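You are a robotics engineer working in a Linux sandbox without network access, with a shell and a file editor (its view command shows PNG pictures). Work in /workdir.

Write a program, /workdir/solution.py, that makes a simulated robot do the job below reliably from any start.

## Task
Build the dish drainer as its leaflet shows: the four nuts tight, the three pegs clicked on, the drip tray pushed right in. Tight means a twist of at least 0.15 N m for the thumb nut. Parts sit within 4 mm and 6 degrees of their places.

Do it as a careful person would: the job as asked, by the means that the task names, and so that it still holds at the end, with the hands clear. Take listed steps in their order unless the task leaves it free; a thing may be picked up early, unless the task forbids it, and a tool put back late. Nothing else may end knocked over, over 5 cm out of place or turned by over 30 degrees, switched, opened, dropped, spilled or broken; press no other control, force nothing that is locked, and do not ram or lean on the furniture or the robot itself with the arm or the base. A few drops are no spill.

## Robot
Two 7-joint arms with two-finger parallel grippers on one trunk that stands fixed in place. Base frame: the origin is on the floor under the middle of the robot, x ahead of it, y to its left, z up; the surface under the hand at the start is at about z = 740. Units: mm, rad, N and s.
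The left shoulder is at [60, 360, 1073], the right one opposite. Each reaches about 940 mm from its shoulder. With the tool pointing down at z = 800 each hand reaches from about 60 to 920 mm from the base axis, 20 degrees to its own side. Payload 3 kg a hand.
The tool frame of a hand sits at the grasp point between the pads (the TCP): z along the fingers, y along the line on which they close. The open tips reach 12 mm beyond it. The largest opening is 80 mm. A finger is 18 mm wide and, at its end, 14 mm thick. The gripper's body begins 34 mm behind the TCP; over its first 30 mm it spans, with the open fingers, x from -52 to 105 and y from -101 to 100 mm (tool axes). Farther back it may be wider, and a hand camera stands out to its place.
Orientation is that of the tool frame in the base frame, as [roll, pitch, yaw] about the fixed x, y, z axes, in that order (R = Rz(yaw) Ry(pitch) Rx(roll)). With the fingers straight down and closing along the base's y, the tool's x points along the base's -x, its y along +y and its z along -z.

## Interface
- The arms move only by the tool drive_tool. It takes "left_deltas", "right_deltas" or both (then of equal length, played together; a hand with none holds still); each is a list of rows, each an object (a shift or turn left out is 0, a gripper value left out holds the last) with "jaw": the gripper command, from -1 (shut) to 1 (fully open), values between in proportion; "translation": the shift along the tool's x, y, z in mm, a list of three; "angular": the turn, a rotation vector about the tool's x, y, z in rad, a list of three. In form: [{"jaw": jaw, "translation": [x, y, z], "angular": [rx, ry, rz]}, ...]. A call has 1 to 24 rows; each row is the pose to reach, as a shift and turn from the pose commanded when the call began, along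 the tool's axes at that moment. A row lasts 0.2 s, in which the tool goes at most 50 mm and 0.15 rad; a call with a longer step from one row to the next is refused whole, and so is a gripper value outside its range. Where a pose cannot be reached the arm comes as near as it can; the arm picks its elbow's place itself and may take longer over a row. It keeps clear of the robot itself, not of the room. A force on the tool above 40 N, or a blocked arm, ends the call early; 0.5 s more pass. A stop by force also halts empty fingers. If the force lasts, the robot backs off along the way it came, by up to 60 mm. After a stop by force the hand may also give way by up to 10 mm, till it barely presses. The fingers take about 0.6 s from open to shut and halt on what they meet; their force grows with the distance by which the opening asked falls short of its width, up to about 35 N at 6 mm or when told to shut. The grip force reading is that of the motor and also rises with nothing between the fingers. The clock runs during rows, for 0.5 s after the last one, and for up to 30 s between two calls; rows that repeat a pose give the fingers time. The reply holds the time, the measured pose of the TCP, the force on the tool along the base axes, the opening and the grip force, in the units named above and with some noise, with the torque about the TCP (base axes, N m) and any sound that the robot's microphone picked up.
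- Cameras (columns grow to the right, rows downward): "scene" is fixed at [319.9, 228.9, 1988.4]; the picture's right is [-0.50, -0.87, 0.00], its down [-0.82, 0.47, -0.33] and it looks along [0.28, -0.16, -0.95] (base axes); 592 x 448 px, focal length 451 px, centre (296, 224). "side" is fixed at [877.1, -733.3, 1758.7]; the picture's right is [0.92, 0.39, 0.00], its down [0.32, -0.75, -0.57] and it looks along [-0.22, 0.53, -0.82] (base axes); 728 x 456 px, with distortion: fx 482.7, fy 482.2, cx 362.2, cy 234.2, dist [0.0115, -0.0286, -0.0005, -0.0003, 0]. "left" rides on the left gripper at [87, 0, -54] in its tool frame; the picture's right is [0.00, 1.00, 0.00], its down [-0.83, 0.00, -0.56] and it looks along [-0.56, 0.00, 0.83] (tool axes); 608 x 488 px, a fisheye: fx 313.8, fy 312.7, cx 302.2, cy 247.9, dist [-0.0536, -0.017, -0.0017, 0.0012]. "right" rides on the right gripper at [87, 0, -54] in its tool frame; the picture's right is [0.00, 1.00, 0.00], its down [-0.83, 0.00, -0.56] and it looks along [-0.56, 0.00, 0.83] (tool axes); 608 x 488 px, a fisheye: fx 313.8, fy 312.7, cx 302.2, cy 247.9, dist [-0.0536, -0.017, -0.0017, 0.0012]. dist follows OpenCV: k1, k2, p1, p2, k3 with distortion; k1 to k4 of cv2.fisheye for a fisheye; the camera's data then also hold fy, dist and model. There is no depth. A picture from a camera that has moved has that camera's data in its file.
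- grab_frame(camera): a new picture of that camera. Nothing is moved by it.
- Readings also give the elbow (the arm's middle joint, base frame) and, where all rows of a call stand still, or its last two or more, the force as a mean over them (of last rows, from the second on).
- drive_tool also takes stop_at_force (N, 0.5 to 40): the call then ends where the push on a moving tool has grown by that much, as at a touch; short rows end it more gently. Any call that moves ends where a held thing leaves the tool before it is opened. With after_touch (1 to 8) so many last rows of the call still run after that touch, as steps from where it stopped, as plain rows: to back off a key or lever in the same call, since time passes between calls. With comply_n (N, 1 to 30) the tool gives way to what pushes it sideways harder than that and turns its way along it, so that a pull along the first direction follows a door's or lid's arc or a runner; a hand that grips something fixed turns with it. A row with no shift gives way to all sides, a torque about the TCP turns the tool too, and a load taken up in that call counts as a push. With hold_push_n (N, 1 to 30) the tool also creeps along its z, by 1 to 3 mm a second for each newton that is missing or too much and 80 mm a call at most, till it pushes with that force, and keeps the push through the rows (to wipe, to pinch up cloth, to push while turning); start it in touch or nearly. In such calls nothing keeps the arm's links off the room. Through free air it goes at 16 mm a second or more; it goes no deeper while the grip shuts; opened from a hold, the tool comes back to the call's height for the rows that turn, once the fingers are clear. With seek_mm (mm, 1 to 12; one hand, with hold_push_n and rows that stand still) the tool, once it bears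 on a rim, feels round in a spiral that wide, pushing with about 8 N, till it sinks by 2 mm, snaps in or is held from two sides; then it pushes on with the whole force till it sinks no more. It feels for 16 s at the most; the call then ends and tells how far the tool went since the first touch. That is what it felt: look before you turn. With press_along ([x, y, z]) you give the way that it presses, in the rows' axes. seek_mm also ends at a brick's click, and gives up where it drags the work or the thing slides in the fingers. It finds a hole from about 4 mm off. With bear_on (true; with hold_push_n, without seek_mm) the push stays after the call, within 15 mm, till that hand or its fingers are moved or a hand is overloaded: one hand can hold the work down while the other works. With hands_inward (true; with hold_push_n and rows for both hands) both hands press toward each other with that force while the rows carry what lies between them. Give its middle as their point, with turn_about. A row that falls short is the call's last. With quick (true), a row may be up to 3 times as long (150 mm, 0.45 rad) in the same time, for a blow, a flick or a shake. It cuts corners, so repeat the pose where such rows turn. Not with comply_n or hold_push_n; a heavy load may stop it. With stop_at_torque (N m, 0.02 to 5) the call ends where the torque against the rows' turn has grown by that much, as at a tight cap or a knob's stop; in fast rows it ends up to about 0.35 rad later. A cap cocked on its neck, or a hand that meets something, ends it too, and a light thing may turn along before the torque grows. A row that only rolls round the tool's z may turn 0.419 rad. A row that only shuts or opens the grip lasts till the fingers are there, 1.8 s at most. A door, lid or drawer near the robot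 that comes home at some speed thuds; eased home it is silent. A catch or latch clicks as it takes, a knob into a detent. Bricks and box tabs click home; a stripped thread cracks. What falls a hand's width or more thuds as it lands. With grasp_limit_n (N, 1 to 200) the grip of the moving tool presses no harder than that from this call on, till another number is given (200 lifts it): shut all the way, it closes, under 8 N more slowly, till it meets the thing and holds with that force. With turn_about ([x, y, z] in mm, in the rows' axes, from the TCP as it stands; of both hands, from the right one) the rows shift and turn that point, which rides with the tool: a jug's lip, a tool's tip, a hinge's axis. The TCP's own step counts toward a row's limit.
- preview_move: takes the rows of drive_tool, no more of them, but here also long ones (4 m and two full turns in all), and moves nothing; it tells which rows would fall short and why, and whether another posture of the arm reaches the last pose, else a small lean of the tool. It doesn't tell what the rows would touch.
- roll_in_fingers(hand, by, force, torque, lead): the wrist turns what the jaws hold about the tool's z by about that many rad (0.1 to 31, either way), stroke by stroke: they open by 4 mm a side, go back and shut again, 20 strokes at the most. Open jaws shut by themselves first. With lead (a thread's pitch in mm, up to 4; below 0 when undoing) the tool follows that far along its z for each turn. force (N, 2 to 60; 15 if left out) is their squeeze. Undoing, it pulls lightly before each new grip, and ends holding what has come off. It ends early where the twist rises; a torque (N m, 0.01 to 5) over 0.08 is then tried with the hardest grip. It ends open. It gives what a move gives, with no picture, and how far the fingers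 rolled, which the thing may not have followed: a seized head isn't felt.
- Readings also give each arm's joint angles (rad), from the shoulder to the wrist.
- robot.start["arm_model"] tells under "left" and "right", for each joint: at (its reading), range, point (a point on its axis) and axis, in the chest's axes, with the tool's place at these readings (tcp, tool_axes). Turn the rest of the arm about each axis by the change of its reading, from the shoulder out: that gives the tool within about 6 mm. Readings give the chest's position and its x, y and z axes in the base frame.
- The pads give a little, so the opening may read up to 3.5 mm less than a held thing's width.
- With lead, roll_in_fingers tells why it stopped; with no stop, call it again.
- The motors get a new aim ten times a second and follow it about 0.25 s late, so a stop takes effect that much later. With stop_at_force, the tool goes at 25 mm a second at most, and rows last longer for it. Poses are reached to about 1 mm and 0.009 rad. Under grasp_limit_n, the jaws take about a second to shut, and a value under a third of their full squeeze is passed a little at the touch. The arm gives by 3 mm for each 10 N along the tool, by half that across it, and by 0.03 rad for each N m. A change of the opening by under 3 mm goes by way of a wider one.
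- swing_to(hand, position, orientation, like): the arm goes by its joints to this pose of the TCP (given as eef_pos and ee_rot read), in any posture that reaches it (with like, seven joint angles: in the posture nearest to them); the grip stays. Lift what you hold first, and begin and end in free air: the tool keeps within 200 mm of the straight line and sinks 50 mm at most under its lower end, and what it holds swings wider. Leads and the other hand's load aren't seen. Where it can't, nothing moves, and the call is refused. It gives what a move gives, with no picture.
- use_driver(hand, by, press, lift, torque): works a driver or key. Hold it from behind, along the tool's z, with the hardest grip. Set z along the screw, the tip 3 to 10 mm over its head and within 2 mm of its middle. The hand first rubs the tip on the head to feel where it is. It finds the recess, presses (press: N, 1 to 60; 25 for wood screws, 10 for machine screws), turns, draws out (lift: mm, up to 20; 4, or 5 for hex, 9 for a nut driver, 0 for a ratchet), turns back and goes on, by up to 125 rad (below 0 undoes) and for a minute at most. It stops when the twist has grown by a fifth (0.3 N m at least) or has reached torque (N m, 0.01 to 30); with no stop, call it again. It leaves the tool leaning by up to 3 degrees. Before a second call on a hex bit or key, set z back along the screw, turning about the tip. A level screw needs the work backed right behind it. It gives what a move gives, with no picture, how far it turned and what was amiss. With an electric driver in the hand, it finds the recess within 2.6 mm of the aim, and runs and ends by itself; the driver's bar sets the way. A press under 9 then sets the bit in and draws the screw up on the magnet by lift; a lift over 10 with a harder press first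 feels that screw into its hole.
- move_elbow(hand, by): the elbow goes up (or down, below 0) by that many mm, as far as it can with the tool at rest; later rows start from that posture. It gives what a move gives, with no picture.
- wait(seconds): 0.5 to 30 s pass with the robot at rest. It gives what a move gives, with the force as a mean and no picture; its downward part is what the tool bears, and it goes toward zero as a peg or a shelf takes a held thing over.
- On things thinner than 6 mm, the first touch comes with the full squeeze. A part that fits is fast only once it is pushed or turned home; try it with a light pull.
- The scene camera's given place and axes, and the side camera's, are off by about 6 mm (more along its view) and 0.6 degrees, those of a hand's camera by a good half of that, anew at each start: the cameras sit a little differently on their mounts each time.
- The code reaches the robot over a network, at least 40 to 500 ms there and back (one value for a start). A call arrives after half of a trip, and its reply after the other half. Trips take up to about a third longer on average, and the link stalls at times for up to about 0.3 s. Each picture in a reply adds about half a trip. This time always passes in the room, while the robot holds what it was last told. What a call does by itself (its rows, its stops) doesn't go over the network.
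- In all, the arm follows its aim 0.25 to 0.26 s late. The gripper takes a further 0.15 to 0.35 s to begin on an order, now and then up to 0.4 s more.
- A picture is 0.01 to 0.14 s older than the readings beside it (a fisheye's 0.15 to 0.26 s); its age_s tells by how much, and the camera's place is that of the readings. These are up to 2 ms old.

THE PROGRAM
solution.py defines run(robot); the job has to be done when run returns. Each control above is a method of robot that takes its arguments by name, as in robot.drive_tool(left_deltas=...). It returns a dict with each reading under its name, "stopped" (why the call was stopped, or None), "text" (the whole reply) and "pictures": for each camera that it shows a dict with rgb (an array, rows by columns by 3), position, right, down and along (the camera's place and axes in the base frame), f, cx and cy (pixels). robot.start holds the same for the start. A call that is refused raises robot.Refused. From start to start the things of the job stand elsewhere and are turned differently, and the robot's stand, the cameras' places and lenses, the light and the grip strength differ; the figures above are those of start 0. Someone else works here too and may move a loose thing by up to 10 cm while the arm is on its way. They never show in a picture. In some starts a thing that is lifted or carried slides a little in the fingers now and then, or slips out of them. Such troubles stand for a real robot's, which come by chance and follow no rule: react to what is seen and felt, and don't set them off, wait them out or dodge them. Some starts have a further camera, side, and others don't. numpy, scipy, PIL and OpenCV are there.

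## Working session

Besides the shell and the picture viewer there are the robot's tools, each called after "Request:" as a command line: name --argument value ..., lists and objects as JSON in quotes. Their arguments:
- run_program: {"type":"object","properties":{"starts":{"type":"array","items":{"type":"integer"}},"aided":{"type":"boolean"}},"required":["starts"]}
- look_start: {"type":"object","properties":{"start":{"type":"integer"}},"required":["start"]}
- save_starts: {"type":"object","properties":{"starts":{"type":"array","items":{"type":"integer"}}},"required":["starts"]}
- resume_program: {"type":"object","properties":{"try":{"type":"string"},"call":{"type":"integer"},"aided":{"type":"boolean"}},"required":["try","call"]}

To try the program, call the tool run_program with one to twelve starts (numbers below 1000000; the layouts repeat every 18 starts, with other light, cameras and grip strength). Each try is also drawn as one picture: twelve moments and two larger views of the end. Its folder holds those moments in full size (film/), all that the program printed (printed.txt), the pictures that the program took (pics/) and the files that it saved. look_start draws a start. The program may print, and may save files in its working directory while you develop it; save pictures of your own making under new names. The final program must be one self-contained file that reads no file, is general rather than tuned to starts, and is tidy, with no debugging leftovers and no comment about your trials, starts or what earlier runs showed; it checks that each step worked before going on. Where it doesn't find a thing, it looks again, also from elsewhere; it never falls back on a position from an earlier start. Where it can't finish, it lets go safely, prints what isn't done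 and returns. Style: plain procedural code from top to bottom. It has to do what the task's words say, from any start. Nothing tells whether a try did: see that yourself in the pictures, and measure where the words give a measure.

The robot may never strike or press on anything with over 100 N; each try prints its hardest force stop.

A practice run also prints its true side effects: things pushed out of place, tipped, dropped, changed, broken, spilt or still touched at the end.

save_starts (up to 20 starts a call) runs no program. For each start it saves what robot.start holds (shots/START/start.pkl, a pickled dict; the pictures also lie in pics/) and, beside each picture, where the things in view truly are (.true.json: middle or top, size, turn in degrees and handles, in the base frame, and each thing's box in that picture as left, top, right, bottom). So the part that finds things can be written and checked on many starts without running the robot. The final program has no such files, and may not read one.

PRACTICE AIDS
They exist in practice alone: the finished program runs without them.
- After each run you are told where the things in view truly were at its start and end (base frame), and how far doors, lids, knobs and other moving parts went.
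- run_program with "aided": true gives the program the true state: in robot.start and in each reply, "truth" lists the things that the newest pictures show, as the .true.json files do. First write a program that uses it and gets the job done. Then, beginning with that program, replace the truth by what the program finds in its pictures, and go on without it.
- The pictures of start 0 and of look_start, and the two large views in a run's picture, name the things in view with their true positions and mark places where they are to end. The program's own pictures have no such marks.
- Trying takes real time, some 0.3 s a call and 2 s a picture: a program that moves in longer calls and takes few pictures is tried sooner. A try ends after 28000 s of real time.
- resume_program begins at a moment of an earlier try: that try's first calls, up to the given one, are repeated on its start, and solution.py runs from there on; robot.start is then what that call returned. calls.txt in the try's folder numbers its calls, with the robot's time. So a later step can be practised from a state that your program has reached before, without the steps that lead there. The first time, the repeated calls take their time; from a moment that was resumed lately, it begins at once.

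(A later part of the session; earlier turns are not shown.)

```bash
cd /workdir; grep -B14 -A12 "does not get tight" runs/033_start1003/dev.log | cut -c1-200; echo; grep -B12 "tight at 0.18" runs/033_start1003/dev.log runs/033_start1006/dev.log | cut -c24-200
```

```text
1601.5 #681  drainer [ 0.1 -0.4  0. ] y0.0 t[0. 0.] 1
1611.6 #687  lowered [-0.6  0.1  8.6] y-0.2 t[0.  0.2] [-0.2  0.   0.6] True
1702.4 #705  roll stopped 37.6 [458.6 196.2 940.3] [-0.8 -1.7  0.5] [-0.12, -0.04, 0.05]
1723.5 #726  tight 0.1399674189259866 turned 38.8 twist 0.08 [458.6 196.4 940.7] [-0.7  0.4 -0.7]
1724.7 #727  roll stopped 0.3 [458.5 196.5 941.5] [-0.4 -0.6  0.9] [0.04, -0.01, 0.15]
1745.8 #748  tight 0.14898922412000948 turned 1.5 twist 0.19 [459.3 196.6 940.4] [ 2.9 -1.6 -0.4]
1746.9 #749  roll stopped 0.2 [457.9 196.2 940.2] [-1.7 -1.3  0.3] [-0.01, 0.04, 0.15]
1770.8 #771  tight 0.1537769239121896 turned 1.4 twist 0.19 [458.8 196.3 940. ] [-0.5  0.3  0.3]
1772.3 #772  roll stopped 0.8 [458.5 196.  940.2] [-0.6  1.3  0.3] [-0.04, -0.02, -0.16]
1796.2 #794  tight 0.15621336818021636 turned 2.0 twist 0.21 [458.6 196.3 940.4] [ 3.7  0.5 -0.4]
1804.6 #797  roll stopped 1.8 [458.5 196.  940.1] [-0.9 -1.7  0.5] [0.05, 0.06, 0.02]
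1826.1 #818  tight 0.15626326953183853 turned 3.0 twist 0.19 [458.4 196.2 940.8] [-0.1  0.   0.4]
1836.2 #821  roll stopped 3.9 [458.3 195.4 940.5] [-0.8 -1.7 -0.5] [0.03, 0.05, 0.05]
1856.2 #842  tight 0.12765299541050312 turned 5.0 twist 0.13 [458.3 196.1 940.2] [-0.4 -0.9 -0.1]
1856.2 #842  PRINT Setback: the nut does not get tight.
1856.2 #842  RECOVER
1871.5 #849  drainer [-0.7 -1.2 -0. ] y0.5 t[0. 0.] 2
1871.5 #849  on seat nut [-0.  -1.2 -0.6] y88.9 t[ 0.5 -0. ] 
1882.6 #853  closed left nut cost 2.4 pitch 0 w 24.7 path 0
1883.7 #854  roll stopped 0.2 [458.5 196.  939.9] [ 0.5 -1.5  0.2] [-0.04, -0.06, 0.06]
1904.0 #875  tight 0.1550347918687887 turned 1.3 twist 0.10 [458.4 196.5 940. ] [ 0.   3.1 -0.4]
1905.1 #876  roll stopped 0.2 [458.1 196.4 940.1] [ 1.7 -0.1  0.2] [-0.01, 0.0, 0.08]
1929.7 #898  tight 0.1599932137847747 turned 1.4 twist 0.12 [458.2 196.1 940.6] [ 0.5  0.  -0.2]
1930.9 #899  roll stopped 0.3 [458.  195.8 940.7] [-0.2  1.5  0.7] [0.02, -0.01, -0.08]
1951.9 #920  tight 0.13873903435003657 turned 1.4 twist 0.25 [458.3 196.4 939.9] [-0.1  0.   0.9]
1959.5 #923  roll stopped 0.8 [457.6 195.8 939.8] [-0.6 -1.2  0.9] [0.0, 0.05, 0.12]
1979.7 #944  tight 0.1587649388554947 turned 2.0 twist 0.18 [458.4 196.2 940. ] [-0.3 -0.3  0.4]

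log-1215.5 #532  regard [-0.  -0.  -0.1] r[ 0. -0.  0.] 0.24 
log-1215.5 #532  drainer NOT SEEN 1
log-1215.5 #532  LOCATE DRAINER
log-1224.8 #537  drainer [0.9 0.3 0. ] y-0.1 t[0. 0.] 2
log-1229.3 #539  regard [-0.  -0.1 -0.1] r[-0. -0.  0.] 0.29 
log-1229.3 #539  drainer NOT SEEN 1
log-1239.4 #545  lowered [ 0.2 -0.2  5.9] y0.1 t[-0. -0.] [-0.3  0.3 -0.4] True
log-1252.0 #552  drainer [ 0.1  0.2 -0. ] y0.0 t[0. 0.] 2
log-1252.0 #552  on seat nut [-0.6 -0.9  4.3] y121.3 t[0. 0.] 
log-1266.0 #557  closed right nut cost 1.3 pitch 0 w 25.0 path 0
log-1335.4 #574  roll stopped 37.8 [460.4 -83.3 939.5] [-0.4  1.2 -0.6] [0.03, 0.0, -0.01]
log-1355.7 #595  tight 0.1825891845632624 turned 39.0 twist 0.14 [460.9 -83.4 939.5] [3.4 0.8 0.2]
log:1359.6 #597  PRINT A nut is tight at 0.18 N m.

log-1319.3 #581  tight 0.24002579904965143 turned 3.1 twist 0.28 [ 537.5 -220.7  940.7] [0.5 0.5 0.4]
log-1322.9 #583  PRINT A nut is tight at 0.24 N m.
log-1322.9 #583  == fit_nut
log-1337.5 #590  located nut [ 409.3 -445.1  748.1] y0.0 t[0. 0.] 1.00 
log-1355.0 #599  closed right nut cost 1.8 pitch 0 w 25.6 path 1
log-1357.9 #601  regard [-0.2 -0.4 -0.4] r[ 0.1 -0.  -0. ] 0.84 
log-1372.0 #606  regard [-0.  0. -0.] r[-0.  0.  0.] 0.68 
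log-1372.0 #606  drainer [ 0.8 -0.9  0. ] y-0.1 t[0. 0.] 1
log-1381.7 #612  lowered [-0.5  1.3  9.5] y0.3 t[-0.4 -0.2] [-0.4  0.3  0. ] True
log-1388.1 #613  ! drive_tool stopped in row 2 (right hand): it sank and bears again, or is held from two sides; the commanded pose is now the measured one [] [491.8  53.2 946.4
log-1457.6 #631  roll stopped 34.4 [491.9  53.1 939.5] [-1.   0.9  0.4] [0.07, -0.02, 0.04]
log-1480.5 #653  tight 0.18257792536653256 turned 35.5 twist 0.22 [491.9  53.2 939.6] [ 0.8 -0.5 -0.6]
log:1484.2 #655  PRINT A nut is tight at 0.18 N m.
```

```bash
cd /workdir && ls && wc src/*.py && cat mk.sh && ls runs | tail -30
```

```text
mk.sh
pics
runs
shots
solution.py
src
src_v0
src_v1
src_v2
src_v3
src_v4
start0
tools
view
    56    191   2661 src/0_base0.py
   118    537   3576 src/a_head.py
   102    808   5098 src/b_shapes.py
   132    929   6999 src/c_arm.py
   221   1476  11334 src/c_see.py
   221   1477  11086 src/d_move.py
   404   2515  19633 src/e_find.py
   254   1911  13898 src/f_handle.py
    77    583   3775 src/fit.py
   437   2401  18787 src/g_steps.py
    95    842   7031 src/z_dev.py
  2117  13670 103878 total
#!/bin/bash
cat src/[a-y]_*.py src/z_dev.py ${1:-/tmp/m.py} > solution.py; python3 -c "import solution"
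029_start40
029_start41
029_start43
029_start44
029_start46
029_start48
029_start51
030_start41
030_start44
030_start51
030_start54
030_start55
030_start56
031_start57
031_start59
031_start60
031_start64
032_start59
033_start1000
033_start1001
033_start1002
033_start1003
033_start1004
033_start1005
033_start1006
033_start1007
033_start1008
033_start1009
033_start1010
033_start1011
```

```bash
cd /workdir && cat src/a_head.py src/f_handle.py
```

```text
"""Builds the dish drainer in the order of its leaflet: frame, tray, cup, posts, basket, nuts, pegs.

Poses are 4 x 4 matrices in the base frame (mm).  Every part is found by fitting its outline to
the pictures of the hand cameras, and is looked at again before it is gripped, in the fingers, and
in its place.
"""
from itertools import islice

import cv2
import numpy as np
from scipy.spatial import ConvexHull
from scipy.spatial.distance import cdist
from scipy.spatial.transform import Rotation

SIDE = {'right': -1, 'left': 1}
STRETCHED_ELBOW = 0.7  # rad; with less bend the arm is at the end of its reach
ARM_FOOT = 110.0  # kept free round the axis of an arm's foot
OTHER_ARM = 250.0  # the wrist of a hand that crosses over keeps so far from the other arm's foot
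BOARD = 8.0  # the thickness of the boards on which the parts are laid out
CEILING = 1075.0  # over the table the tool stays below this, clear of anything that hangs there
PARKED = np.array([430.0, 420.0, 1330.0])  # where the idle hand waits: on its own side, over the other one's way
IDLE_ARM = np.array([(-110, 40, -102, 102, -12, 300), (-500, 0, -130, 50, 0, 300)], float)  # boxes about that place
CELL = 3.0  # the table's maps have cells of this size
GRID = np.stack(np.meshgrid(np.arange(180, 1080, CELL), np.arange(-750, 750, CELL), indexing='ij'), -1)
MAP = GRID.shape[:2]

S = {}  # what is known in this run: readings, camera corrections, the poses of the things


class Trouble(Exception):
    """A step that could not be done."""


# ---------------------------------------------------------------- geometry

def unit(v):
    return np.asarray(v, float) / np.linalg.norm(v)


def shift(x=0.0, y=0.0, z=0.0):
    T = np.eye(4)
    T[:3, 3] = x, y, z
    return T


def turn(x=0.0, y=0.0, z=0.0):
    """The turn by this rotation vector, in degrees."""
    T = np.eye(4)
    T[:3, :3] = Rotation.from_rotvec([x, y, z], degrees=True).as_matrix()
    return T


def framed(origin, axes):
    """The pose with this origin and these axes (as rows)."""
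    T = shift(*origin)
    T[:3, :3] = np.transpose(axes)
    return T


def inv(T):
    return np.linalg.inv(T)


def apply(T, points):
    return np.asarray(points, float) @ T[:3, :3].T + T[:3, 3]


def spot(T):
    return T[:3, 3].copy()


def placed(T, point):
    """The orientation of T at another point."""
    T = T.copy()
    T[:3, 3] = point
    return T


def raised(T, height):
    return shift(z=height) @ T


def rotvec(T):
    return Rotation.from_matrix(T[:3, :3]).as_rotvec()


def heading(T):
    """How far a pose is turned about the vertical, in degrees."""
    return np.degrees(np.arctan2(T[1, 0] - T[0, 1], T[0, 0] + T[1, 1]))


def lean(T):
    """How far a pose's z is from the vertical, in degrees."""
    return np.degrees(np.arccos(np.clip(T[2, 2], -1, 1)))


def wrap(angle, period):
    return (angle + period / 2) % period - period / 2


def apart(A, B):
    """How far two poses are from each other, in mm and degrees."""
    return np.linalg.norm(spot(A) - spot(B)), np.degrees(np.linalg.norm(rotvec(inv(A) @ B)))


def coincide(A, B, far, angle):
    return (np.array(apart(A, B)) < (far, angle)).all()


def between(A, B, share):
    """The pose that lies this share of the way from A to B."""
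    return placed(A @ turn(*np.degrees(rotvec(inv(A) @ B)) * share), spot(A) + (spot(B) - spot(A)) * share)


def pointing(yaw, pitch=0.0):
    """A tool orientation: down, its camera behind it as seen along yaw, its tip pitched forward."""
    return turn(z=yaw) @ turn(y=-pitch) @ np.diag([-1.0, 1.0, -1.0, 1.0])



# ---------------------------------------------------------------- taking parts and setting them down

# How firmly a part is taken to keep its place in the fingers, along and about the tool's axes; and, if it
# slides down or swings under its weight, along and about those of the base.
HELD_FAST, HELD_LOOSELY = np.array([40, 10, 40, 10, 40, 10]), np.array([15, 15, 0.3, 2, 2, 10])
# A part that takes more force than this (N) to lift is caught on something.
LIFTING_FORCE = {'frame': 20, 'basket': 12, 'tray': 8, 'cup': 6, 'post': 5, 'nut': 5, 'peg': 5}
SPARE_GROUND = np.array([540.0, -300.0])  # parts are set aside as near to this spot as there is room
STANDOFF = 50.0  # a hand comes to a part, and leaves it, along this much of its own axis


def style(hold, wide, narrow, cost=0.0, skew=0):
    """A way to hold a part: the tool's pose in its axes, the opening before and after, and how much it
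    is disliked.  With a skew the hand comes rolled by that, and the part swings into line as the fingers shut."""
    return {'grip': hold, 'reach': hold @ turn(x=skew), 'wide': wide, 'narrow': narrow, 'cost': cost + abs(skew) / 12}


def grips_at(point, back, pitches, wide, narrow, cost=0.0, yaws=(0,), skews=(0,)):
    """Grips at a point of an upright part, pitched either way, with the tool so far back from there."""
    return [style(shift(*point) @ pointing(yaw, pitch) @ shift(z=-back), wide, narrow, cost + abs(pitch) / 40, skew)
            for pitch in np.union1d(pitches, np.negative(pitches)) for yaw in yaws for skew in skews]


STYLES = {
    'frame': [style(shift(8.4, 85 * s, FRAME_RIM) @ turn(x=-12 * s) @ shift(z=-14) @ pointing(yaw), 28, 3.5)
              for s in (-1, 1) for yaw in (0, 180)],
    'basket': [style(shift(x, 85 * s, BASKET_RIM) @ turn(x=-7.7 * s) @ shift(z=-10) @ pointing(yaw), 24, 3, cost)
               for x, s, cost in ((25.3, -1, 0), (8.4, 1, 2)) for yaw in (0, 180)],
    'tray': [style(shift(119.5 * s, y, 17.5 + abs(pitch) / 8) @ pointing(90, pitch), 20, 3,
                   abs(y + 30) / 100 + abs(pitch) / 30)
             for s in (-1, 1) for y in (-50, -30, -10) for pitch in (-18, 0, 18)]
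            + [style(shift(x, -83.5, 17.5) @ pointing(yaw), 18, 3, 0.4 + abs(x) / 100)
               for x in (-55, 0, 55) for yaw in (0, 180)],
    'cup': [way for y, z in ((0, 88), (-20, 88), (20, 88), (-28, 92), (28, 92))
            for way in grips_at((0, y, z), 0, (0, 12, 19, 26, 38), 76, 56, abs(y) / 50 + (z - 88) / 8, (90,))]
           + [way for x in (0, -11, 11) for way in grips_at((x, 41, 93), 0, (0, 25), 22, 2, 2, (0, 180), (0, -14, 14))]
           + grips_at((0, 41, 93), 0, (45,), 22, 2, 3, (0, 180)),
    'post': grips_at((0, 0, 140), 0, (0, 15, 28, 40), 36, 12)
            + [way for z, back, pitch in ((130, 12, 55), (130, 10.5, 70), (130, 8, 90),
                                            (95, 10.5, 70), (95, 8, 90), (60, 8, 90), (30, 8, 90))
               for way in grips_at((0, 0, z), back, (pitch,), 30, 12, 1 + (130 - z) / 50)],
    'peg': grips_at((0, 0, 44), 0, (0, 15, 30), 34, 12) + grips_at((0, 0, 14), 6, (65, 75, 90), 38, 21, 1),
    'nut': grips_at((0, 0, 8.5), 6, (0,), 42, 25) + grips_at((0, 0, 11), 8, (0, 12, 22, 32, 42, 52, 65), 40, 25, 1.5)
           + grips_at((0, 0, 8.5), 6, (75, 90), 40, 25, 1.5),
}
# The tray is pushed by its handle with the leading edges of both fingertips.
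TRAY_PUSH = [style(shift(*TRAY_HANDLE) @ pointing(yaw, pitch) @ shift(9 * np.sign(pitch), 0, -12), 16, 16)
             for yaw, pitch in ((90, 17), (90, 24), (90, 32), (270, -9), (270, -18), (270, -28))]


def spins(kind):
    """The turns about its own axis that leave a part looking the same."""
    return np.array([turn(z=360 * k / SYMMETRY[kind]) for k in range(SYMMETRY[kind])])


def plan(thing, paths, styles=None, lifted=True, things=None):
    """The easiest way to grip a part and lead it along one of these paths of poses, or None."""
    kind, things, best = thing['kind'], things or others(thing), {'cost': np.inf}
    routes = np.array([np.array(path) @ spin for path in paths for spin in spins(kind)])
    for way in sorted(styles or STYLES[kind], key=lambda way: way['cost']):
        for hand in SIDE:
            cost = way['cost'] + 0.2 * (hand != S['hand']) + 2 * max(S['tried'].count((hand, id(way))) - 1, 0)
            if cost >= best['cost']:
                continue
            poses = thing['pose'] @ spins(kind) @ way['reach']
            taking = np.max([effort(hand, T, way['wide'], things)
                             for T in (poses, poses @ shift(z=-STANDOFF), raised(poses, lifted * lift(kind)))], 0)
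            if cost + taking.min() >= best['cost']:
                continue
            poses = routes @ way['grip']
            leading = effort(hand, poses.reshape(-1, 4, 4), way['wide'], things).reshape(len(routes), -1).max(1)
            inward = spot(S['frame']['pose']) - poses[:, 0, :3, 3]
            leading += 0.25 * (1 + np.sum(poses[:, 0, :3, 0] * inward, 1) / np.linalg.norm(inward, axis=1))
            cost += taking.min() + leading.min()
            if cost < best['cost']:
                path, spin = divmod(leading.argmin(), SYMMETRY[kind])
                best = {'cost': cost, 'hand': hand, 'style': way, 'from': thing['pose'] @ spins(kind)[taking.argmin()],
                        'path': path, 'spin': spins(kind)[spin]}
    return best if 'hand' in best else None


def lift(kind):
    """How far a part is raised before it is carried anywhere."""
    return max(45, ENTRY[kind] + 25)


def close_on(thing, way):
    """Brings the hand round a part, if that is still where it was seen, and shuts it."""
    hand, kind, wide = way['hand'], thing['kind'], way['style']['wide']
    target = way['from'] @ way['style']['reach']
    S['tried'].append((hand, id(way['style'])))
    travel(hand, target @ shift(z=-STANDOFF), wide)
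    pics = unhidden([picture(hand)], thing)
    T = fit(pics, kind, thing['pose'], (0, 1), (9, 5, 3, 2), stiffness=2)
    if 'seat' not in thing and (agreement(pics, kind, T, 3.5) < 0.45 or apart(T, thing['pose'])[0] > 5):
        raise Trouble('the %s is no longer where it was seen' % kind)
    if move(hand, target, stride=12, rest=1, stop_at_force=8) and apart(tool(hand), target)[0] > 6:
        raise Trouble('the fingers met something on their way to the %s' % kind)
    if not S['reading']['stopped']:
        settle(hand, target, within=0.5)
    if force(hand)[2] > 2.5:
        move(hand, raised(aim(hand), force(hand)[2] / 3), rest=2)
    narrow, spare = way['style']['narrow'], 1.5 if 'seat' in thing else 4
    if grip(hand, 0, grasp_limit_n=200) or not max(narrow / 3, narrow - 3) < opening(hand) < narrow + spare:
        grip(hand, wide)
        thing.pop('seat', None)
        raise Trouble('the fingers did not get the %s' % kind)
    miss = inv(target) @ tool(hand)
    thing.update(pose=way['from'], home=way['from'], style=way['style'],
                 grip=way['style']['grip'] @ shift(*spot(miss) * [1, 0, 1]) @ turn(y=np.degrees(rotvec(miss)[1])))


def take(thing, paths):
    """Picks a part up in such a way that it can go along one of the paths.  Gives that way, or None."""
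    locate(thing)
    way = plan(thing, paths)
    if way:
        close_on(thing, way)
        S['load'], kind, hand, start = thing, thing['kind'], way['hand'], aim(way['hand'])
        if move(hand, raised(start, lift(kind)), stride=12, rest=1, stop_at_force=LIFTING_FORCE[kind]):
            move(hand, start, stride=5, rest=1, stop_at_force=15)
            release()
            raise Trouble('the %s is caught on something' % kind)
        regard()
    return way


def regard(margin=0.15):
    """Notes how the load really sits in the fingers.  That it has slid or swung is believed if this
    fits the picture better by the margin.  Gives the picture."""
    hand, load = S['hand'], S['load']
    kind, pics = load['kind'], [picture(hand)]
    at = pics[0]['tool']
    expected = at @ inv(load['grip'])
    T = fit(pics, kind, expected, ANY_WAY, (3, 2, 2), stiffness=HELD_FAST, about=at)
    share = agreement(pics, kind, T) + margin * (0.3 if kind == 'post' else 1)
    slides = [raised(T, -drop) for drop in (0, 4, 9, -5)]
    swings = [at @ turn(size * x, size * y) @ inv(load['grip'])
              for size in range(5, 35, 5) for x, y in ((1, 0), (0, 1), (-1, 0), (0, -1))]
    for k, guess in enumerate(slides + swings):
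        if k >= len(slides) and (share > VERY_SURE or kind in ('nut', 'peg')):
            break
        guess = fit(pics, kind, guess, ANY_WAY, (10, 6, 4, 3, 2, 2), stiffness=HELD_LOOSELY, about=shift(*spot(at)))
        doubt = (kind == 'post') * max(apart(guess, expected)[1] - 5, 0) / 120  # a post is seen along its length
        if agreement(pics, kind, guess) > max(share + doubt, SURE):
            T, share = guess, agreement(pics, kind, guess) - doubt
    load.update(pose=T, grip=inv(T) @ at)
    return pics


def height_over(goal):
    return S['load']['pose'][2, 3] - goal[2, 3]


def lower(goal, entry):
    """Lets the load down toward its goal, well aimed from this height on.  Tells whether it has come to bear."""
    hand, G = S['hand'], S['load']['grip']
    above = raised(goal, entry + 4) @ G
    if move(hand, above, stride=8, rest=1, stop_at_force=5):
        return True
    settle(hand, above, within=0.35, point=spot(inv(G)))
    return bool(move(hand, raised(aim(hand), -entry - 8), stride=3, rest=2, stop_at_force=4))


def sink(goal):
    """Lowers the load into what guides it, feeling round for the opening if need be.  Tells whether it is in."""
    hand, kind = S['hand'], S['load']['kind']
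    if not lower(goal, ENTRY[kind]) and not move(hand, raised(aim(hand), -6), stride=2, rest=2, stop_at_force=4):
        return False
    if ON_RIM[kind] < height_over(goal) < ENTRY[kind] + 8:
        drive(hand, [aim(hand)] * 2, hold_push_n=5, seek_mm=4, press_along=(-tool(hand)[2, :3]).tolist())
    if height_over(goal) > GUIDED[kind] or kind == 'basket':
        regard(margin=0)
    return height_over(goal) < GUIDED[kind] and (kind != 'basket' or lean(S['load']['pose']) < 1.5)


def release():
    """Opens the hand and draws it back."""
    hand, load = S['hand'], S['load']
    S['load'] = None
    grip(hand, load['style']['wide'])
    move(hand, aim(hand) @ shift(z=-STANDOFF), stride=15)


def put_down(goal):
    """Sets the load down where nothing has to fit, or a post into a holder."""
    hand, load = S['hand'], S['load']
    G = load['style']['grip'] if load['kind'] == 'frame' else load['grip']  # the frame hangs askew until it stands
    travel(hand, raised(goal, lift(load['kind'])) @ G)
    if load['kind'] == 'frame':
        move(hand, raised(goal, -3) @ G, stride=6, rest=2, stop_at_force=15)
    elif load['kind'] == 'post':
        sink(goal)
    else:
        lower(goal, 3)
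    release()
    load['pose'] = goal


def free_places(thing):
    """Poses on bare, flat ground in which a small part is out of the way and easy to reach."""
    size = np.linalg.norm((points_of([thing]) - middle(thing))[:, :2], axis=1).max()
    flat = (S['off_boards'] < -size - 5) | (S['off_boards'] > size + 15) & (S['off_table'] < -size)
    site = distance_from(area(*[apply(S['site'], block(*box)) for box in SITE]))
    room = np.minimum(distance_from(footprints(others(thing))), site - 40) - size
    remote = np.linalg.norm(GRID - SPARE_GROUND, axis=2)
    score = np.where(flat & (room > 25), np.minimum(room, 60) - remote / 10, -np.inf)
    rest = placed(thing['pose'] if lean(thing['pose']) > 60 else turn(z=heading(thing['pose'])), [0, 0, 0])
    rest = shift(*-apply(rest, MIDDLE[thing['kind']])[:2], -apply(rest, cloud(thing['kind']))[:, 2].min()) @ rest
    places = []
    while score.max() > -np.inf and len(places) < 5:
        cell = np.unravel_index(score.argmax(), score.shape)
        places += [shift(*GRID[cell], ground(GRID[cell])) @ turn(z=yaw) @ rest
                   for yaw in (range(0, 360, 45) if lean(rest) > 60 or thing['kind'] == 'cup' else [0])]
        score[np.linalg.norm(GRID - GRID[cell], axis=2) < 50] = -np.inf
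    return places


def set_aside(thing):
    """Moves a small part or a fallen post to a free place.  Tells whether there was a way to."""
    places = free_places(thing)
    way = places and take(thing, [[place, raised(place, lift(thing['kind']))] for place in places])
    if way:
        put_down(places[way['path']] @ way['spin'])
    return bool(way)


def make_room(thing):
    """Sets a part aside, or else the nearest of those that crowd it."""
    nearest = sorted(loose('nut', 'peg', 'cup'), key=lambda other: np.linalg.norm(middle(other) - middle(thing)))
    crowd = [other for other in nearest if other is not thing and np.linalg.norm(middle(other) - middle(thing)) < 250]
    if not any(set_aside(other) for other in [thing] + crowd[:3]):
        raise Trouble('the %s cannot be moved to a free place' % thing['kind'])


def hover(base, seat, height):
    """Holds the load this high over its seat on the base, with a fresh look at both.  Gives the seat's pose."""
    hand, load, kind, checked = S['hand'], S['load'], S['load']['kind'], False
    for _ in range(5):
        target = raised(base['pose'] @ seat, height) @ load['grip']
        if apart(tool(hand), target)[0] > 20:
            travel(hand, target)
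        else:
            move(hand, target, stride=8, swing=3, rest=2)
        pics = regard()
        if kind != 'nut' and agreement(pics, kind, load['pose'], 2.5) < (SURE if kind == 'post' else 0.35):
            raise Trouble('the %s is not seen well enough in the fingers' % kind)
        if not follow_drainer(pics) and not checked:
            checked = locate_drainer()
        if coincide(raised(base['pose'] @ seat, height), load['pose'], 3, 1.5):
            return base['pose'] @ seat
    raise Trouble('the %s cannot be lined up with its place' % kind)
```

```bash
cd /workdir && cat src/g_steps.py
```

```text
# ---------------------------------------------------------------- the steps of the leaflet

# The room that the drainer, its cup holder and the tray's way into it take up, in the frame's axes.
SITE = np.array([(-152, 152, -113, 97, 0, 1), (140, 209, -49, 49, 0, 1), (-121, 121, -317, -85, 0, 1)], float)
ELBOW_ROOM = {'nut': 62, 'peg': 62, 'cup': 40, 'post': 40, 'holder': 25, 'tray': 20, 'basket': 20}
TRAY_PATH = np.array([shift(0, -200, 45), shift(0, -200), shift(0, -155)])
TRAY_SLIDE = np.array([shift(y=y) for y in (-160, -100, -70, -40, 0)])
TIGHT = 0.23  # N m
TIGHT_ENOUGH = 0.18  # N m, where the fingers slip before that
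THREAD = 1.0  # mm for each turn
NUT_ON_STUD = 5.7  # how high over its seat a nut stands before it is turned


def site_costs(sites, things, slack=0):
    """How badly each of these poses suits the frame, and for each the small parts that would have to make room."""
    feet = np.array([[x, y, 0, 1] for x in (-140, 0, 140) for y in (-85, 0, 85)])
    lane = np.array([[x, y, 0, 1] for x in (-121, 0, 121) for y in (-160, -220, -280, -317)])
    feet, lane = (sites @ feet.T).transpose(0, 2, 1), (sites @ lane.T).transpose(0, 2, 1)
    clear = np.minimum(on_map('off_boards', feet).min(1) - 12, on_map('off_boards', lane).min(1))
    firm = np.maximum(on_map('off_table', feet).max(1) + 10, on_map('off_table', lane[:, ::4]).max(1) - 25)
    costs = np.maximum(30 - clear, 0) / 15 + np.maximum(firm + 25, 0) / 25
    costs[(clear <= 14 - slack) | (firm >= slack)] = np.inf
    blockers = [[] for _ in sites]
    for thing in things:
        points = points_of([thing]) * [1, 1, 0]
        points = points[np.unique(np.round(points / 15), axis=0, return_index=True)[1]]
        for k in np.flatnonzero(np.isfinite(costs)):
            gap = gap_to_boxes((points - spot(sites[k]) * [1, 1, 0]) @ sites[k, :3, :3], SITE)
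            if gap < ELBOW_ROOM[thing['kind']] - slack:
                costs[k] += 1.5 if thing['kind'] in ('nut', 'peg', 'cup') else np.inf
                blockers[k].append(thing)
    return costs, blockers


def least_effort(hand, kind, path, styles, things):
    """How awkward it is, with the best of these grips, to lead a part along a path of poses."""
    turns = spins(kind)[::1 + SYMMETRY[kind] // 8]
    poses = np.array([T @ spin @ way['grip'] for way in styles for spin in turns for T in path])
    costs = effort(hand, poses, styles[0]['wide'], [thing for thing in things if thing['kind'] != kind])
    return costs.reshape(-1, len(path)).max(1).min()


def nearer_hand(kind):
    return 'left' if points_of(loose(kind))[:, 1].mean() > 0 else 'right'


def choose_site():
    """The pose for the frame, its front toward the robot, in which the rest of the work is easiest."""
    sites = np.array([shift(x, y, S['table']) @ turn(z=yaw)
                      for x in range(520, 760, 25) for y in range(-140, 150, 14) for yaw in range(-108, -71, 9)])
    costs, blockers = site_costs(sites, others(S['frame']))
    costs += np.abs(sites[:, 0, 3] - 570) / 100 + np.abs(sites[:, 0, 0]) * 1.5
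    best = (np.inf, None)
    for k in np.argsort(costs)[:40]:
        if costs[k] >= best[0]:
            break
        site, things = sites[k], others(S['frame'], *blockers[k]) + [{'kind': 'frame', 'pose': sites[k]}]
        cost = costs[k] + least_effort(nearer_hand('tray'), 'tray', site @ TRAY_PATH, STYLES['tray'][4::9], things)
        cost += min(least_effort(hand, 'tray', site @ TRAY_SLIDE, TRAY_PUSH, things) for hand in SIDE)
        for kind in ('cup', 'post'):
            paths = [[seat, raised(seat, lift(kind))] for seat in site @ SEATS[kind]]
            cost += max(least_effort(nearer_hand(kind), kind, path, STYLES[kind][:7], things) for path in paths)
        for seat in site @ SEATS['basket'][0] @ SEATS['nut']:
            cost += min(least_effort(hand, 'nut', [seat], STYLES['nut'][:1], things) + (hand != nearer_hand('nut'))
                        for hand in SIDE)
        best = min(best, (cost, k), key=lambda item: item[0])
    if best[1] is None:
        raise Trouble('there is no room to build in')
    return sites[best[1]], blockers[best[1]]


def frame_has_room():
    """Whether the frame stands flat on the table, with a free way for the tray."""
    costs, blockers = site_costs(S['frame']['pose'][None], others(S['frame'], *loose('tray')), 10)
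    return lean(S['frame']['pose']) < 1 and costs[0] < np.inf and not blockers[0]


def place_frame():
    """Stands the frame where there is room to slide the tray in from its front."""
    frame = S['frame']
    S['site'], blockers = choose_site()
    for _ in range(3 * len(blockers)):
        if blockers:
            make_room(blockers[0])
            blockers = site_costs(S['site'][None], loose('nut', 'peg', 'cup'))[1][0]
    if blockers:
        raise Trouble('the place for the frame is not free')
    if not take(frame, [[S['site'], raised(S['site'], lift('frame'))]]):
        raise Trouble('the frame is out of reach')
    put_down(S['site'])
    locate(frame)
    if not frame_has_room():
        raise Trouble('the frame does not stand where it should')
    S['site'] = frame['pose'] = on_table(frame['pose'])


def start_tray():
    """Lays the tray before the frame, and leads it by its wall between the runners as far as the hand has room."""
    frame, tray = S['frame'], loose('tray')[0]
    if not frame_has_room():
        place_frame()
    if not coincide(tray['pose'], frame['pose'] @ TRAY_PATH[1], 15, 4):
        if not take(tray, [frame['pose'] @ TRAY_PATH]):
            raise Trouble('the tray cannot be brought to the frame')
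        put_down(frame['pose'] @ TRAY_PATH[1])
    if not follow_drainer(locate(tray)):
        locate_drainer()
    if not coincide(tray['pose'], frame['pose'] @ TRAY_PATH[1], 15, 4):
        raise Trouble('the tray does not lie before the frame')
    tray['pose'] = on_table(tray['pose'])
    way = plan(tray, [frame['pose'] @ TRAY_PATH[1:]], lifted=False)
    if not way:
        raise Trouble('the tray is out of reach')
    close_on(tray, way)
    hand, G = way['hand'], tray['grip']
    stages = np.array([frame['pose'] @ shift(0, y, 1) @ G for y in range(-150, -99, 5)])
    room = np.isfinite(effort(hand, stages, 20, others(tray))) & (trial(hand, stages, 20, [frame])[1] > 10)
    farthest = -155 + 5 * np.cumprod(room).sum()
    S['load'] = tray
    move(hand, frame['pose'] @ shift(0, -200, 1) @ G, stride=3, swing=1, rest=1, stop_at_force=4)
    for aside in (0, 1.5, -1.5, 3, -3):
        start = frame['pose'] @ shift(aside, -172, 1) @ G
        move(hand, start, stride=5, rest=1, stop_at_force=4)
        settle(hand, start, within=0.4, point=apply(inv(G), [0, 85, 0]))
        if feed_tray(min(farthest, -148)):
            feed_tray(farthest)
            tray['seat'] = 0
            break
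    else:
        move(hand, frame['pose'] @ shift(0, -200, 1) @ G, stride=8)
    release()
    tray['pose'] = on_table(tray['pose'])
    if loose('tray'):
        raise Trouble('the tray does not go in between the runners')


def feed_tray(depth):
    """Leads the tray in the hand straight on to this y of the frame.  Tells whether no corner has caught."""
    hand, frame = S['hand'], S['frame']['pose']
    ahead = frame[:3, 1] * (depth - (inv(frame) @ S['load']['pose'])[1, 3])
    stopped = move(hand, shift(*ahead) @ aim(hand), stride=3.5, rest=2, stop_at_force=4)
    return not stopped and abs(twist(hand)) < 0.2


def seen_on_seat(thing):
    """Looks at a mounted part.  Gives its pose in its seat's axes, or None if it isn't seen there."""
    kind = thing['kind']
    point = TRAY_HANDLE if kind == 'tray' else MIDDLE[kind]
    pics = views(apply(thing['pose'], point), 200, thing)
    if not follow_drainer(pics):
        locate_drainer()
        pics = views(apply(thing['pose'], point), 200, thing)
    pics = unhidden(pics, thing)
    T = fit(pics, kind, thing['pose'], ON_TABLE if kind == 'tray' else LEVEL, (10, 6, 4, 2, 2))
    if agreement(pics, kind, T) < 0.45:
        return None
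    thing['pose'] = T
    return inv(base_of(kind)['pose'] @ SEATS[kind][thing['seat']]) @ T


def push_tray():
    """Pushes the tray by its handle up to the stop at the back.  Tells whether it was felt to stop there."""
    frame, tray = S['frame'], mounted('tray')[0]
    out = (inv(frame['pose']) @ tray['pose'])[1, 3] - 8
    path = np.array([frame['pose'] @ shift(y=y) for y in np.linspace(out, 0, 7)])
    way = plan(dict(tray, pose=path[0]), [path], TRAY_PUSH, lifted=False, things=others(tray))
    if not way:
        raise Trouble('the handle of the tray is out of reach')
    hand, G = way['hand'], way['style']['grip']
    travel(hand, path[0] @ G @ shift(z=-STANDOFF), way['style']['wide'])
    move(hand, path[0] @ G, stride=12, rest=1, stop_at_force=4)
    reached, before, stopped = out, -np.inf, None
    while before + 2 < reached < -1.5 and apart(tool(hand), frame['pose'] @ shift(y=reached) @ G)[0] < 5:
        stopped = (reached < -8 and move(hand, frame['pose'] @ shift(y=-6) @ G, stride=5, stop_at_force=4)
                   or move(hand, frame['pose'] @ shift(y=5) @ G, stride=1.2, rest=2, stop_at_force=3))
        before, reached = reached, (inv(frame['pose']) @ tool(hand) @ inv(G))[1, 3]
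    tray['pose'] = frame['pose'] @ shift(y=np.clip(reached, out + 8, 1))
    move(hand, frame['pose'] @ shift(y=reached - 5) @ G @ shift(z=-STANDOFF), stride=15)
    return stopped and reached > -1.5


def fit_tray():
    """Brings the tray in if it is still loose, and sees to it that it is right in."""
    if loose('tray'):
        start_tray()
        push_tray()
    tray = mounted('tray')[0]
    for _ in range(3):
        offset = seen_on_seat(tray)
        tray['done'] = offset is not None and offset[1, 3] > -1.5 or push_tray()
        if tray['done']:
            return
        if offset is None:
            del tray['seat']
            tray['lost'] = True
            break
    raise Trouble('the tray is not right in')


def base_of(kind):
    return mounted('basket')[0] if kind in ('nut', 'peg') else S['frame']


def urgency(thing):
    """Sorts first the parts that have been lost once, then those that lie on their side, then the nearest."""
    return 'lost' not in thing, lean(thing['pose']) < 45, thing['pose'][0, 3]


def fetch(kind, seats):
    """Picks up a part of this kind for one of these seats, making room first if need be.  Gives the way."""
    paths = [[raised(base_of(kind)['pose'] @ seat, z) for z in (4 * (kind == 'nut'), lift(kind))] for seat in seats]
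    for _ in range(3):
        parts = sorted(loose(kind), key=urgency)
        for thing in parts:
            way = take(thing, paths)
            if way:
                return way
        if kind in ('post', 'basket') and lean(parts[0]['pose']) < 45:
            break
        make_room(parts[0])
    raise Trouble('the %s is out of reach' % kind)


def mount(kind):
    """Brings one more part of this kind onto a free seat.  A nut is kept in the fingers if they can turn it so."""
    free = [k for k in range(NUMBER[kind]) if k not in [thing['seat'] for thing in mounted(kind)]]
    way = fetch(kind, [SEATS[kind][k] for k in free])
    hand, thing, seat = S['hand'], S['load'], SEATS[kind][free[way['path']]] @ way['spin']
    for _ in range(3):
        goal = hover(base_of(kind), seat, ENTRY[kind] + (8 if kind == 'basket' else 20))
        if sink(goal) and (kind != 'peg' or click_on(goal)):
            break
        move(hand, raised(aim(hand), ENTRY[kind] + 8 - height_over(goal)), stride=8)
    else:
        raise Trouble('the %s does not go into its place' % kind)
    thing['seat'] = free[way['path']]
    if kind == 'nut' and way['style'] is STYLES['nut'][0]:
        return
    release()
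    thing['pose'] = raised(goal, NUT_ON_STUD * (kind == 'nut'))


def next_mounted(kind):
    """The part of this kind that is on its seat but not done with; if there is none, one more is mounted."""
    if all(thing.get('done') for thing in mounted(kind)):
        mount(kind)
    return next(thing for thing in mounted(kind) if not thing.get('done'))


def fit_part(kind):
    """Puts the cup, a post or the basket into its place and looks whether it sits there."""
    thing = next_mounted(kind)
    offset = seen_on_seat(thing)
    if offset is None or np.linalg.norm(spot(offset)) > 3.3:
        del thing['seat']
        raise Trouble('the %s does not sit in its place' % kind)
    thing['done'] = True


def fit_peg():
    """Clicks one more peg on."""
    next_mounted('peg')['done'] = True


def click_on(goal):
    """Presses the peg down its pin.  Tells whether it has clicked home."""
    hand = S['hand']
    for limit in (13, 20):
        move(hand, raised(aim(hand), -height_over(goal) - limit / 3), stride=1.5, rest=2, stop_at_force=limit)
        if 'heard' in S['reading']['text'] and height_over(goal) < 6:
            return True
    regard()
    return height_over(goal) < 2


def twist(hand):
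    """The torque with which the work resists a turn of the tool about its axis."""
    return -np.dot(S['reading'][hand + '_moment'], tool(hand)[:3, 2])


def roll(hand, angle, down=0.0, regrip=False, **options):
    """Rolls the hand about its axis, with a nut or (to grip it anew) round it.  Tells why it stopped, or None."""
    count = int(abs(angle) / 0.41) + 1
    rows = [{'translation': [0, 0, down * k / count], 'angular': [0, 0, angle * k / count]}
            for k in range(1, count + 1)]
    if regrip:
        rows = [{'jaw': 35 / 40 - 1}] + rows + [rows[-1], dict(rows[-1], jaw=-1)]
    stopped = call('drive_tool', **{hand + '_deltas': rows}, **options)
    S['aim'][hand] = tool(hand)
    return stopped


def fit_nut():
    """Puts one more nut on its stud, runs it down stroke by stroke, and makes it tight."""
    nut = next_mounted('nut')
    if not S['load']:
        seen_on_seat(nut)
        nut['pose'] = shift(*spot(nut['pose']))
        way = plan(nut, [[nut['pose']]], STYLES['nut'][:1], lifted=False)
        if not way:
            raise Trouble('the nut is out of reach on its stud')
        close_on(nut, way)
        S['load'] = nut
    hand, seat = S['hand'], base_of('nut')['pose'] @ SEATS['nut'][nut['seat']]
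    arm = S['robot'].start['arm_model'][hand]
    sense = np.sign(np.dot(arm['axis'][6], arm['tool_axes'][2]))
    first, last = np.sort(sense * np.array(arm['range'][6])) + [0.3, -0.3]
    centre, preload = spot(tool(hand)), 0.8
    for _ in range(16):
        room = last - sense * S['reading'][hand + '_joint angles'][6]
        down = min(room / (2 * np.pi) * THREAD + preload, tool(hand)[2, 3] - seat[2, 3] - 13.5)
        stopped = room > 0.3 and roll(hand, room, down, stop_at_torque=0.1)
        preload *= room <= 0.3
        room = last - sense * S['reading'][hand + '_joint angles'][6]
        if not stopped or room < 1.4:
            roll(hand, -2 if stopped else room - (last - first), regrip=True, grasp_limit_n=12)
            plumb = pointing(heading(tool(hand) @ inv(pointing(0))))
            settle(hand, placed(plumb, [*centre[:2], tool(hand)[2, 3]]), within=1.0, tries=1)
        reached = make_tight(hand) if stopped else 0
        if reached > TIGHT_ENOUGH:
            break
    else:
        raise Trouble('the nut does not get tight')
    release()
    nut.update(done=True, pose=seat)
    print('A nut is tight at %.2f N m.' % reached)


def make_tight(hand):
    """Turns a seated nut on in small steps with the hardest grip.  Gives the twist that this reaches."""
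    grip(hand, 0, grasp_limit_n=200)
    twists = [0, 0]
    for _ in range(20):
        roll(hand, 0.06)
        twists.append(twist(hand))
        if np.mean(twists[-2:]) > TIGHT:
            return np.mean(twists[-2:])
    return np.mean(twists[-8:])


def inspect():
    """Looks whether the cup and the pegs are in their places at the end."""
    for thing in mounted('cup', 'peg'):
        offset = seen_on_seat(thing)
        thing['done'] = offset is not None and np.linalg.norm(spot(offset)) < 4


def recover():
    """Gets the hand clear after a mishap, and puts back what it holds."""
    hand, load = S['hand'], S['load']
    if load and 'seat' in load:
        release()
    elif load:
        put_down(load['home'])
    else:
        if 5 < opening(hand) < 30:
            grip(hand, opening(hand) + 15)
        if tool(hand)[2, 3] < CEILING - STANDOFF:
            move(hand, aim(hand) @ shift(z=-STANDOFF / 2), stride=10, stop_at_force=10)


def find_lost():
    """Looks for all that has been dropped or moved, so that no hand runs into it."""
    if S['frame'].get('lost'):
        locate_drainer()
    for thing in loose(*SEATS):
        if thing.get('lost'):
            find_again(thing)


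def persist(step, *arguments):
    """Does a step, and begins it anew, in the end with other grips, if something goes wrong."""
    S['tried'] = []
    for attempt in range(6):
        try:
            if attempt:
                recover()
            if step is not survey:
                find_lost()
            return step(*arguments)
        except Trouble as trouble:
            print('Setback: %s.' % trouble)
    raise Trouble('the same step has gone wrong again and again')


def give_up():
    """Lets go of whatever the hand holds, where it came from or else right below, and takes the hand away."""
    for step in (recover, let_down, park):
        try:
            step()
        except Trouble as trouble:
            print('Setback: %s.' % trouble)


def let_down():
    """Lowers the load onto what is below it, and lets go."""
    if S['load']:
        hand = S['hand']
        move(hand, raised(aim(hand), S['table'] - 3 - points_of([S['load']])[:, 2].min()), stride=5, stop_at_force=5)
        release()


def build():
    persist(survey)
    persist(place_frame)
    persist(fit_tray)
    for kind in ('cup', 'post', 'basket'):
        for _ in range(NUMBER[kind]):
            persist(fit_part, kind)
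    for _ in range(NUMBER['nut']):
        persist(fit_nut)
    for _ in range(NUMBER['peg']):
        persist(fit_peg)
    persist(fit_tray)
    persist(inspect)
    persist(park)


def report():
    missing = {kind: NUMBER[kind] - sum(bool(thing.get('done')) for thing in mounted(kind)) for kind in SEATS}
    if any(missing.values()):
        print('Not done: %s.' % ', '.join('%d x %s' % (count, kind) for kind, count in missing.items() if count))
    else:
        print('The dish drainer is built.')


def run(robot):
    S.update(robot=robot, reading=robot.start, table=740.0, clouds={}, things=[], load=None, hand='left')
    S['aim'] = {hand: tool(hand) for hand in SIDE}
    try:
        build()
    except Exception as trouble:  # whatever has gone wrong, the hand has to let go
        print('Giving up: %s.' % trouble)
        give_up()
    report()
```

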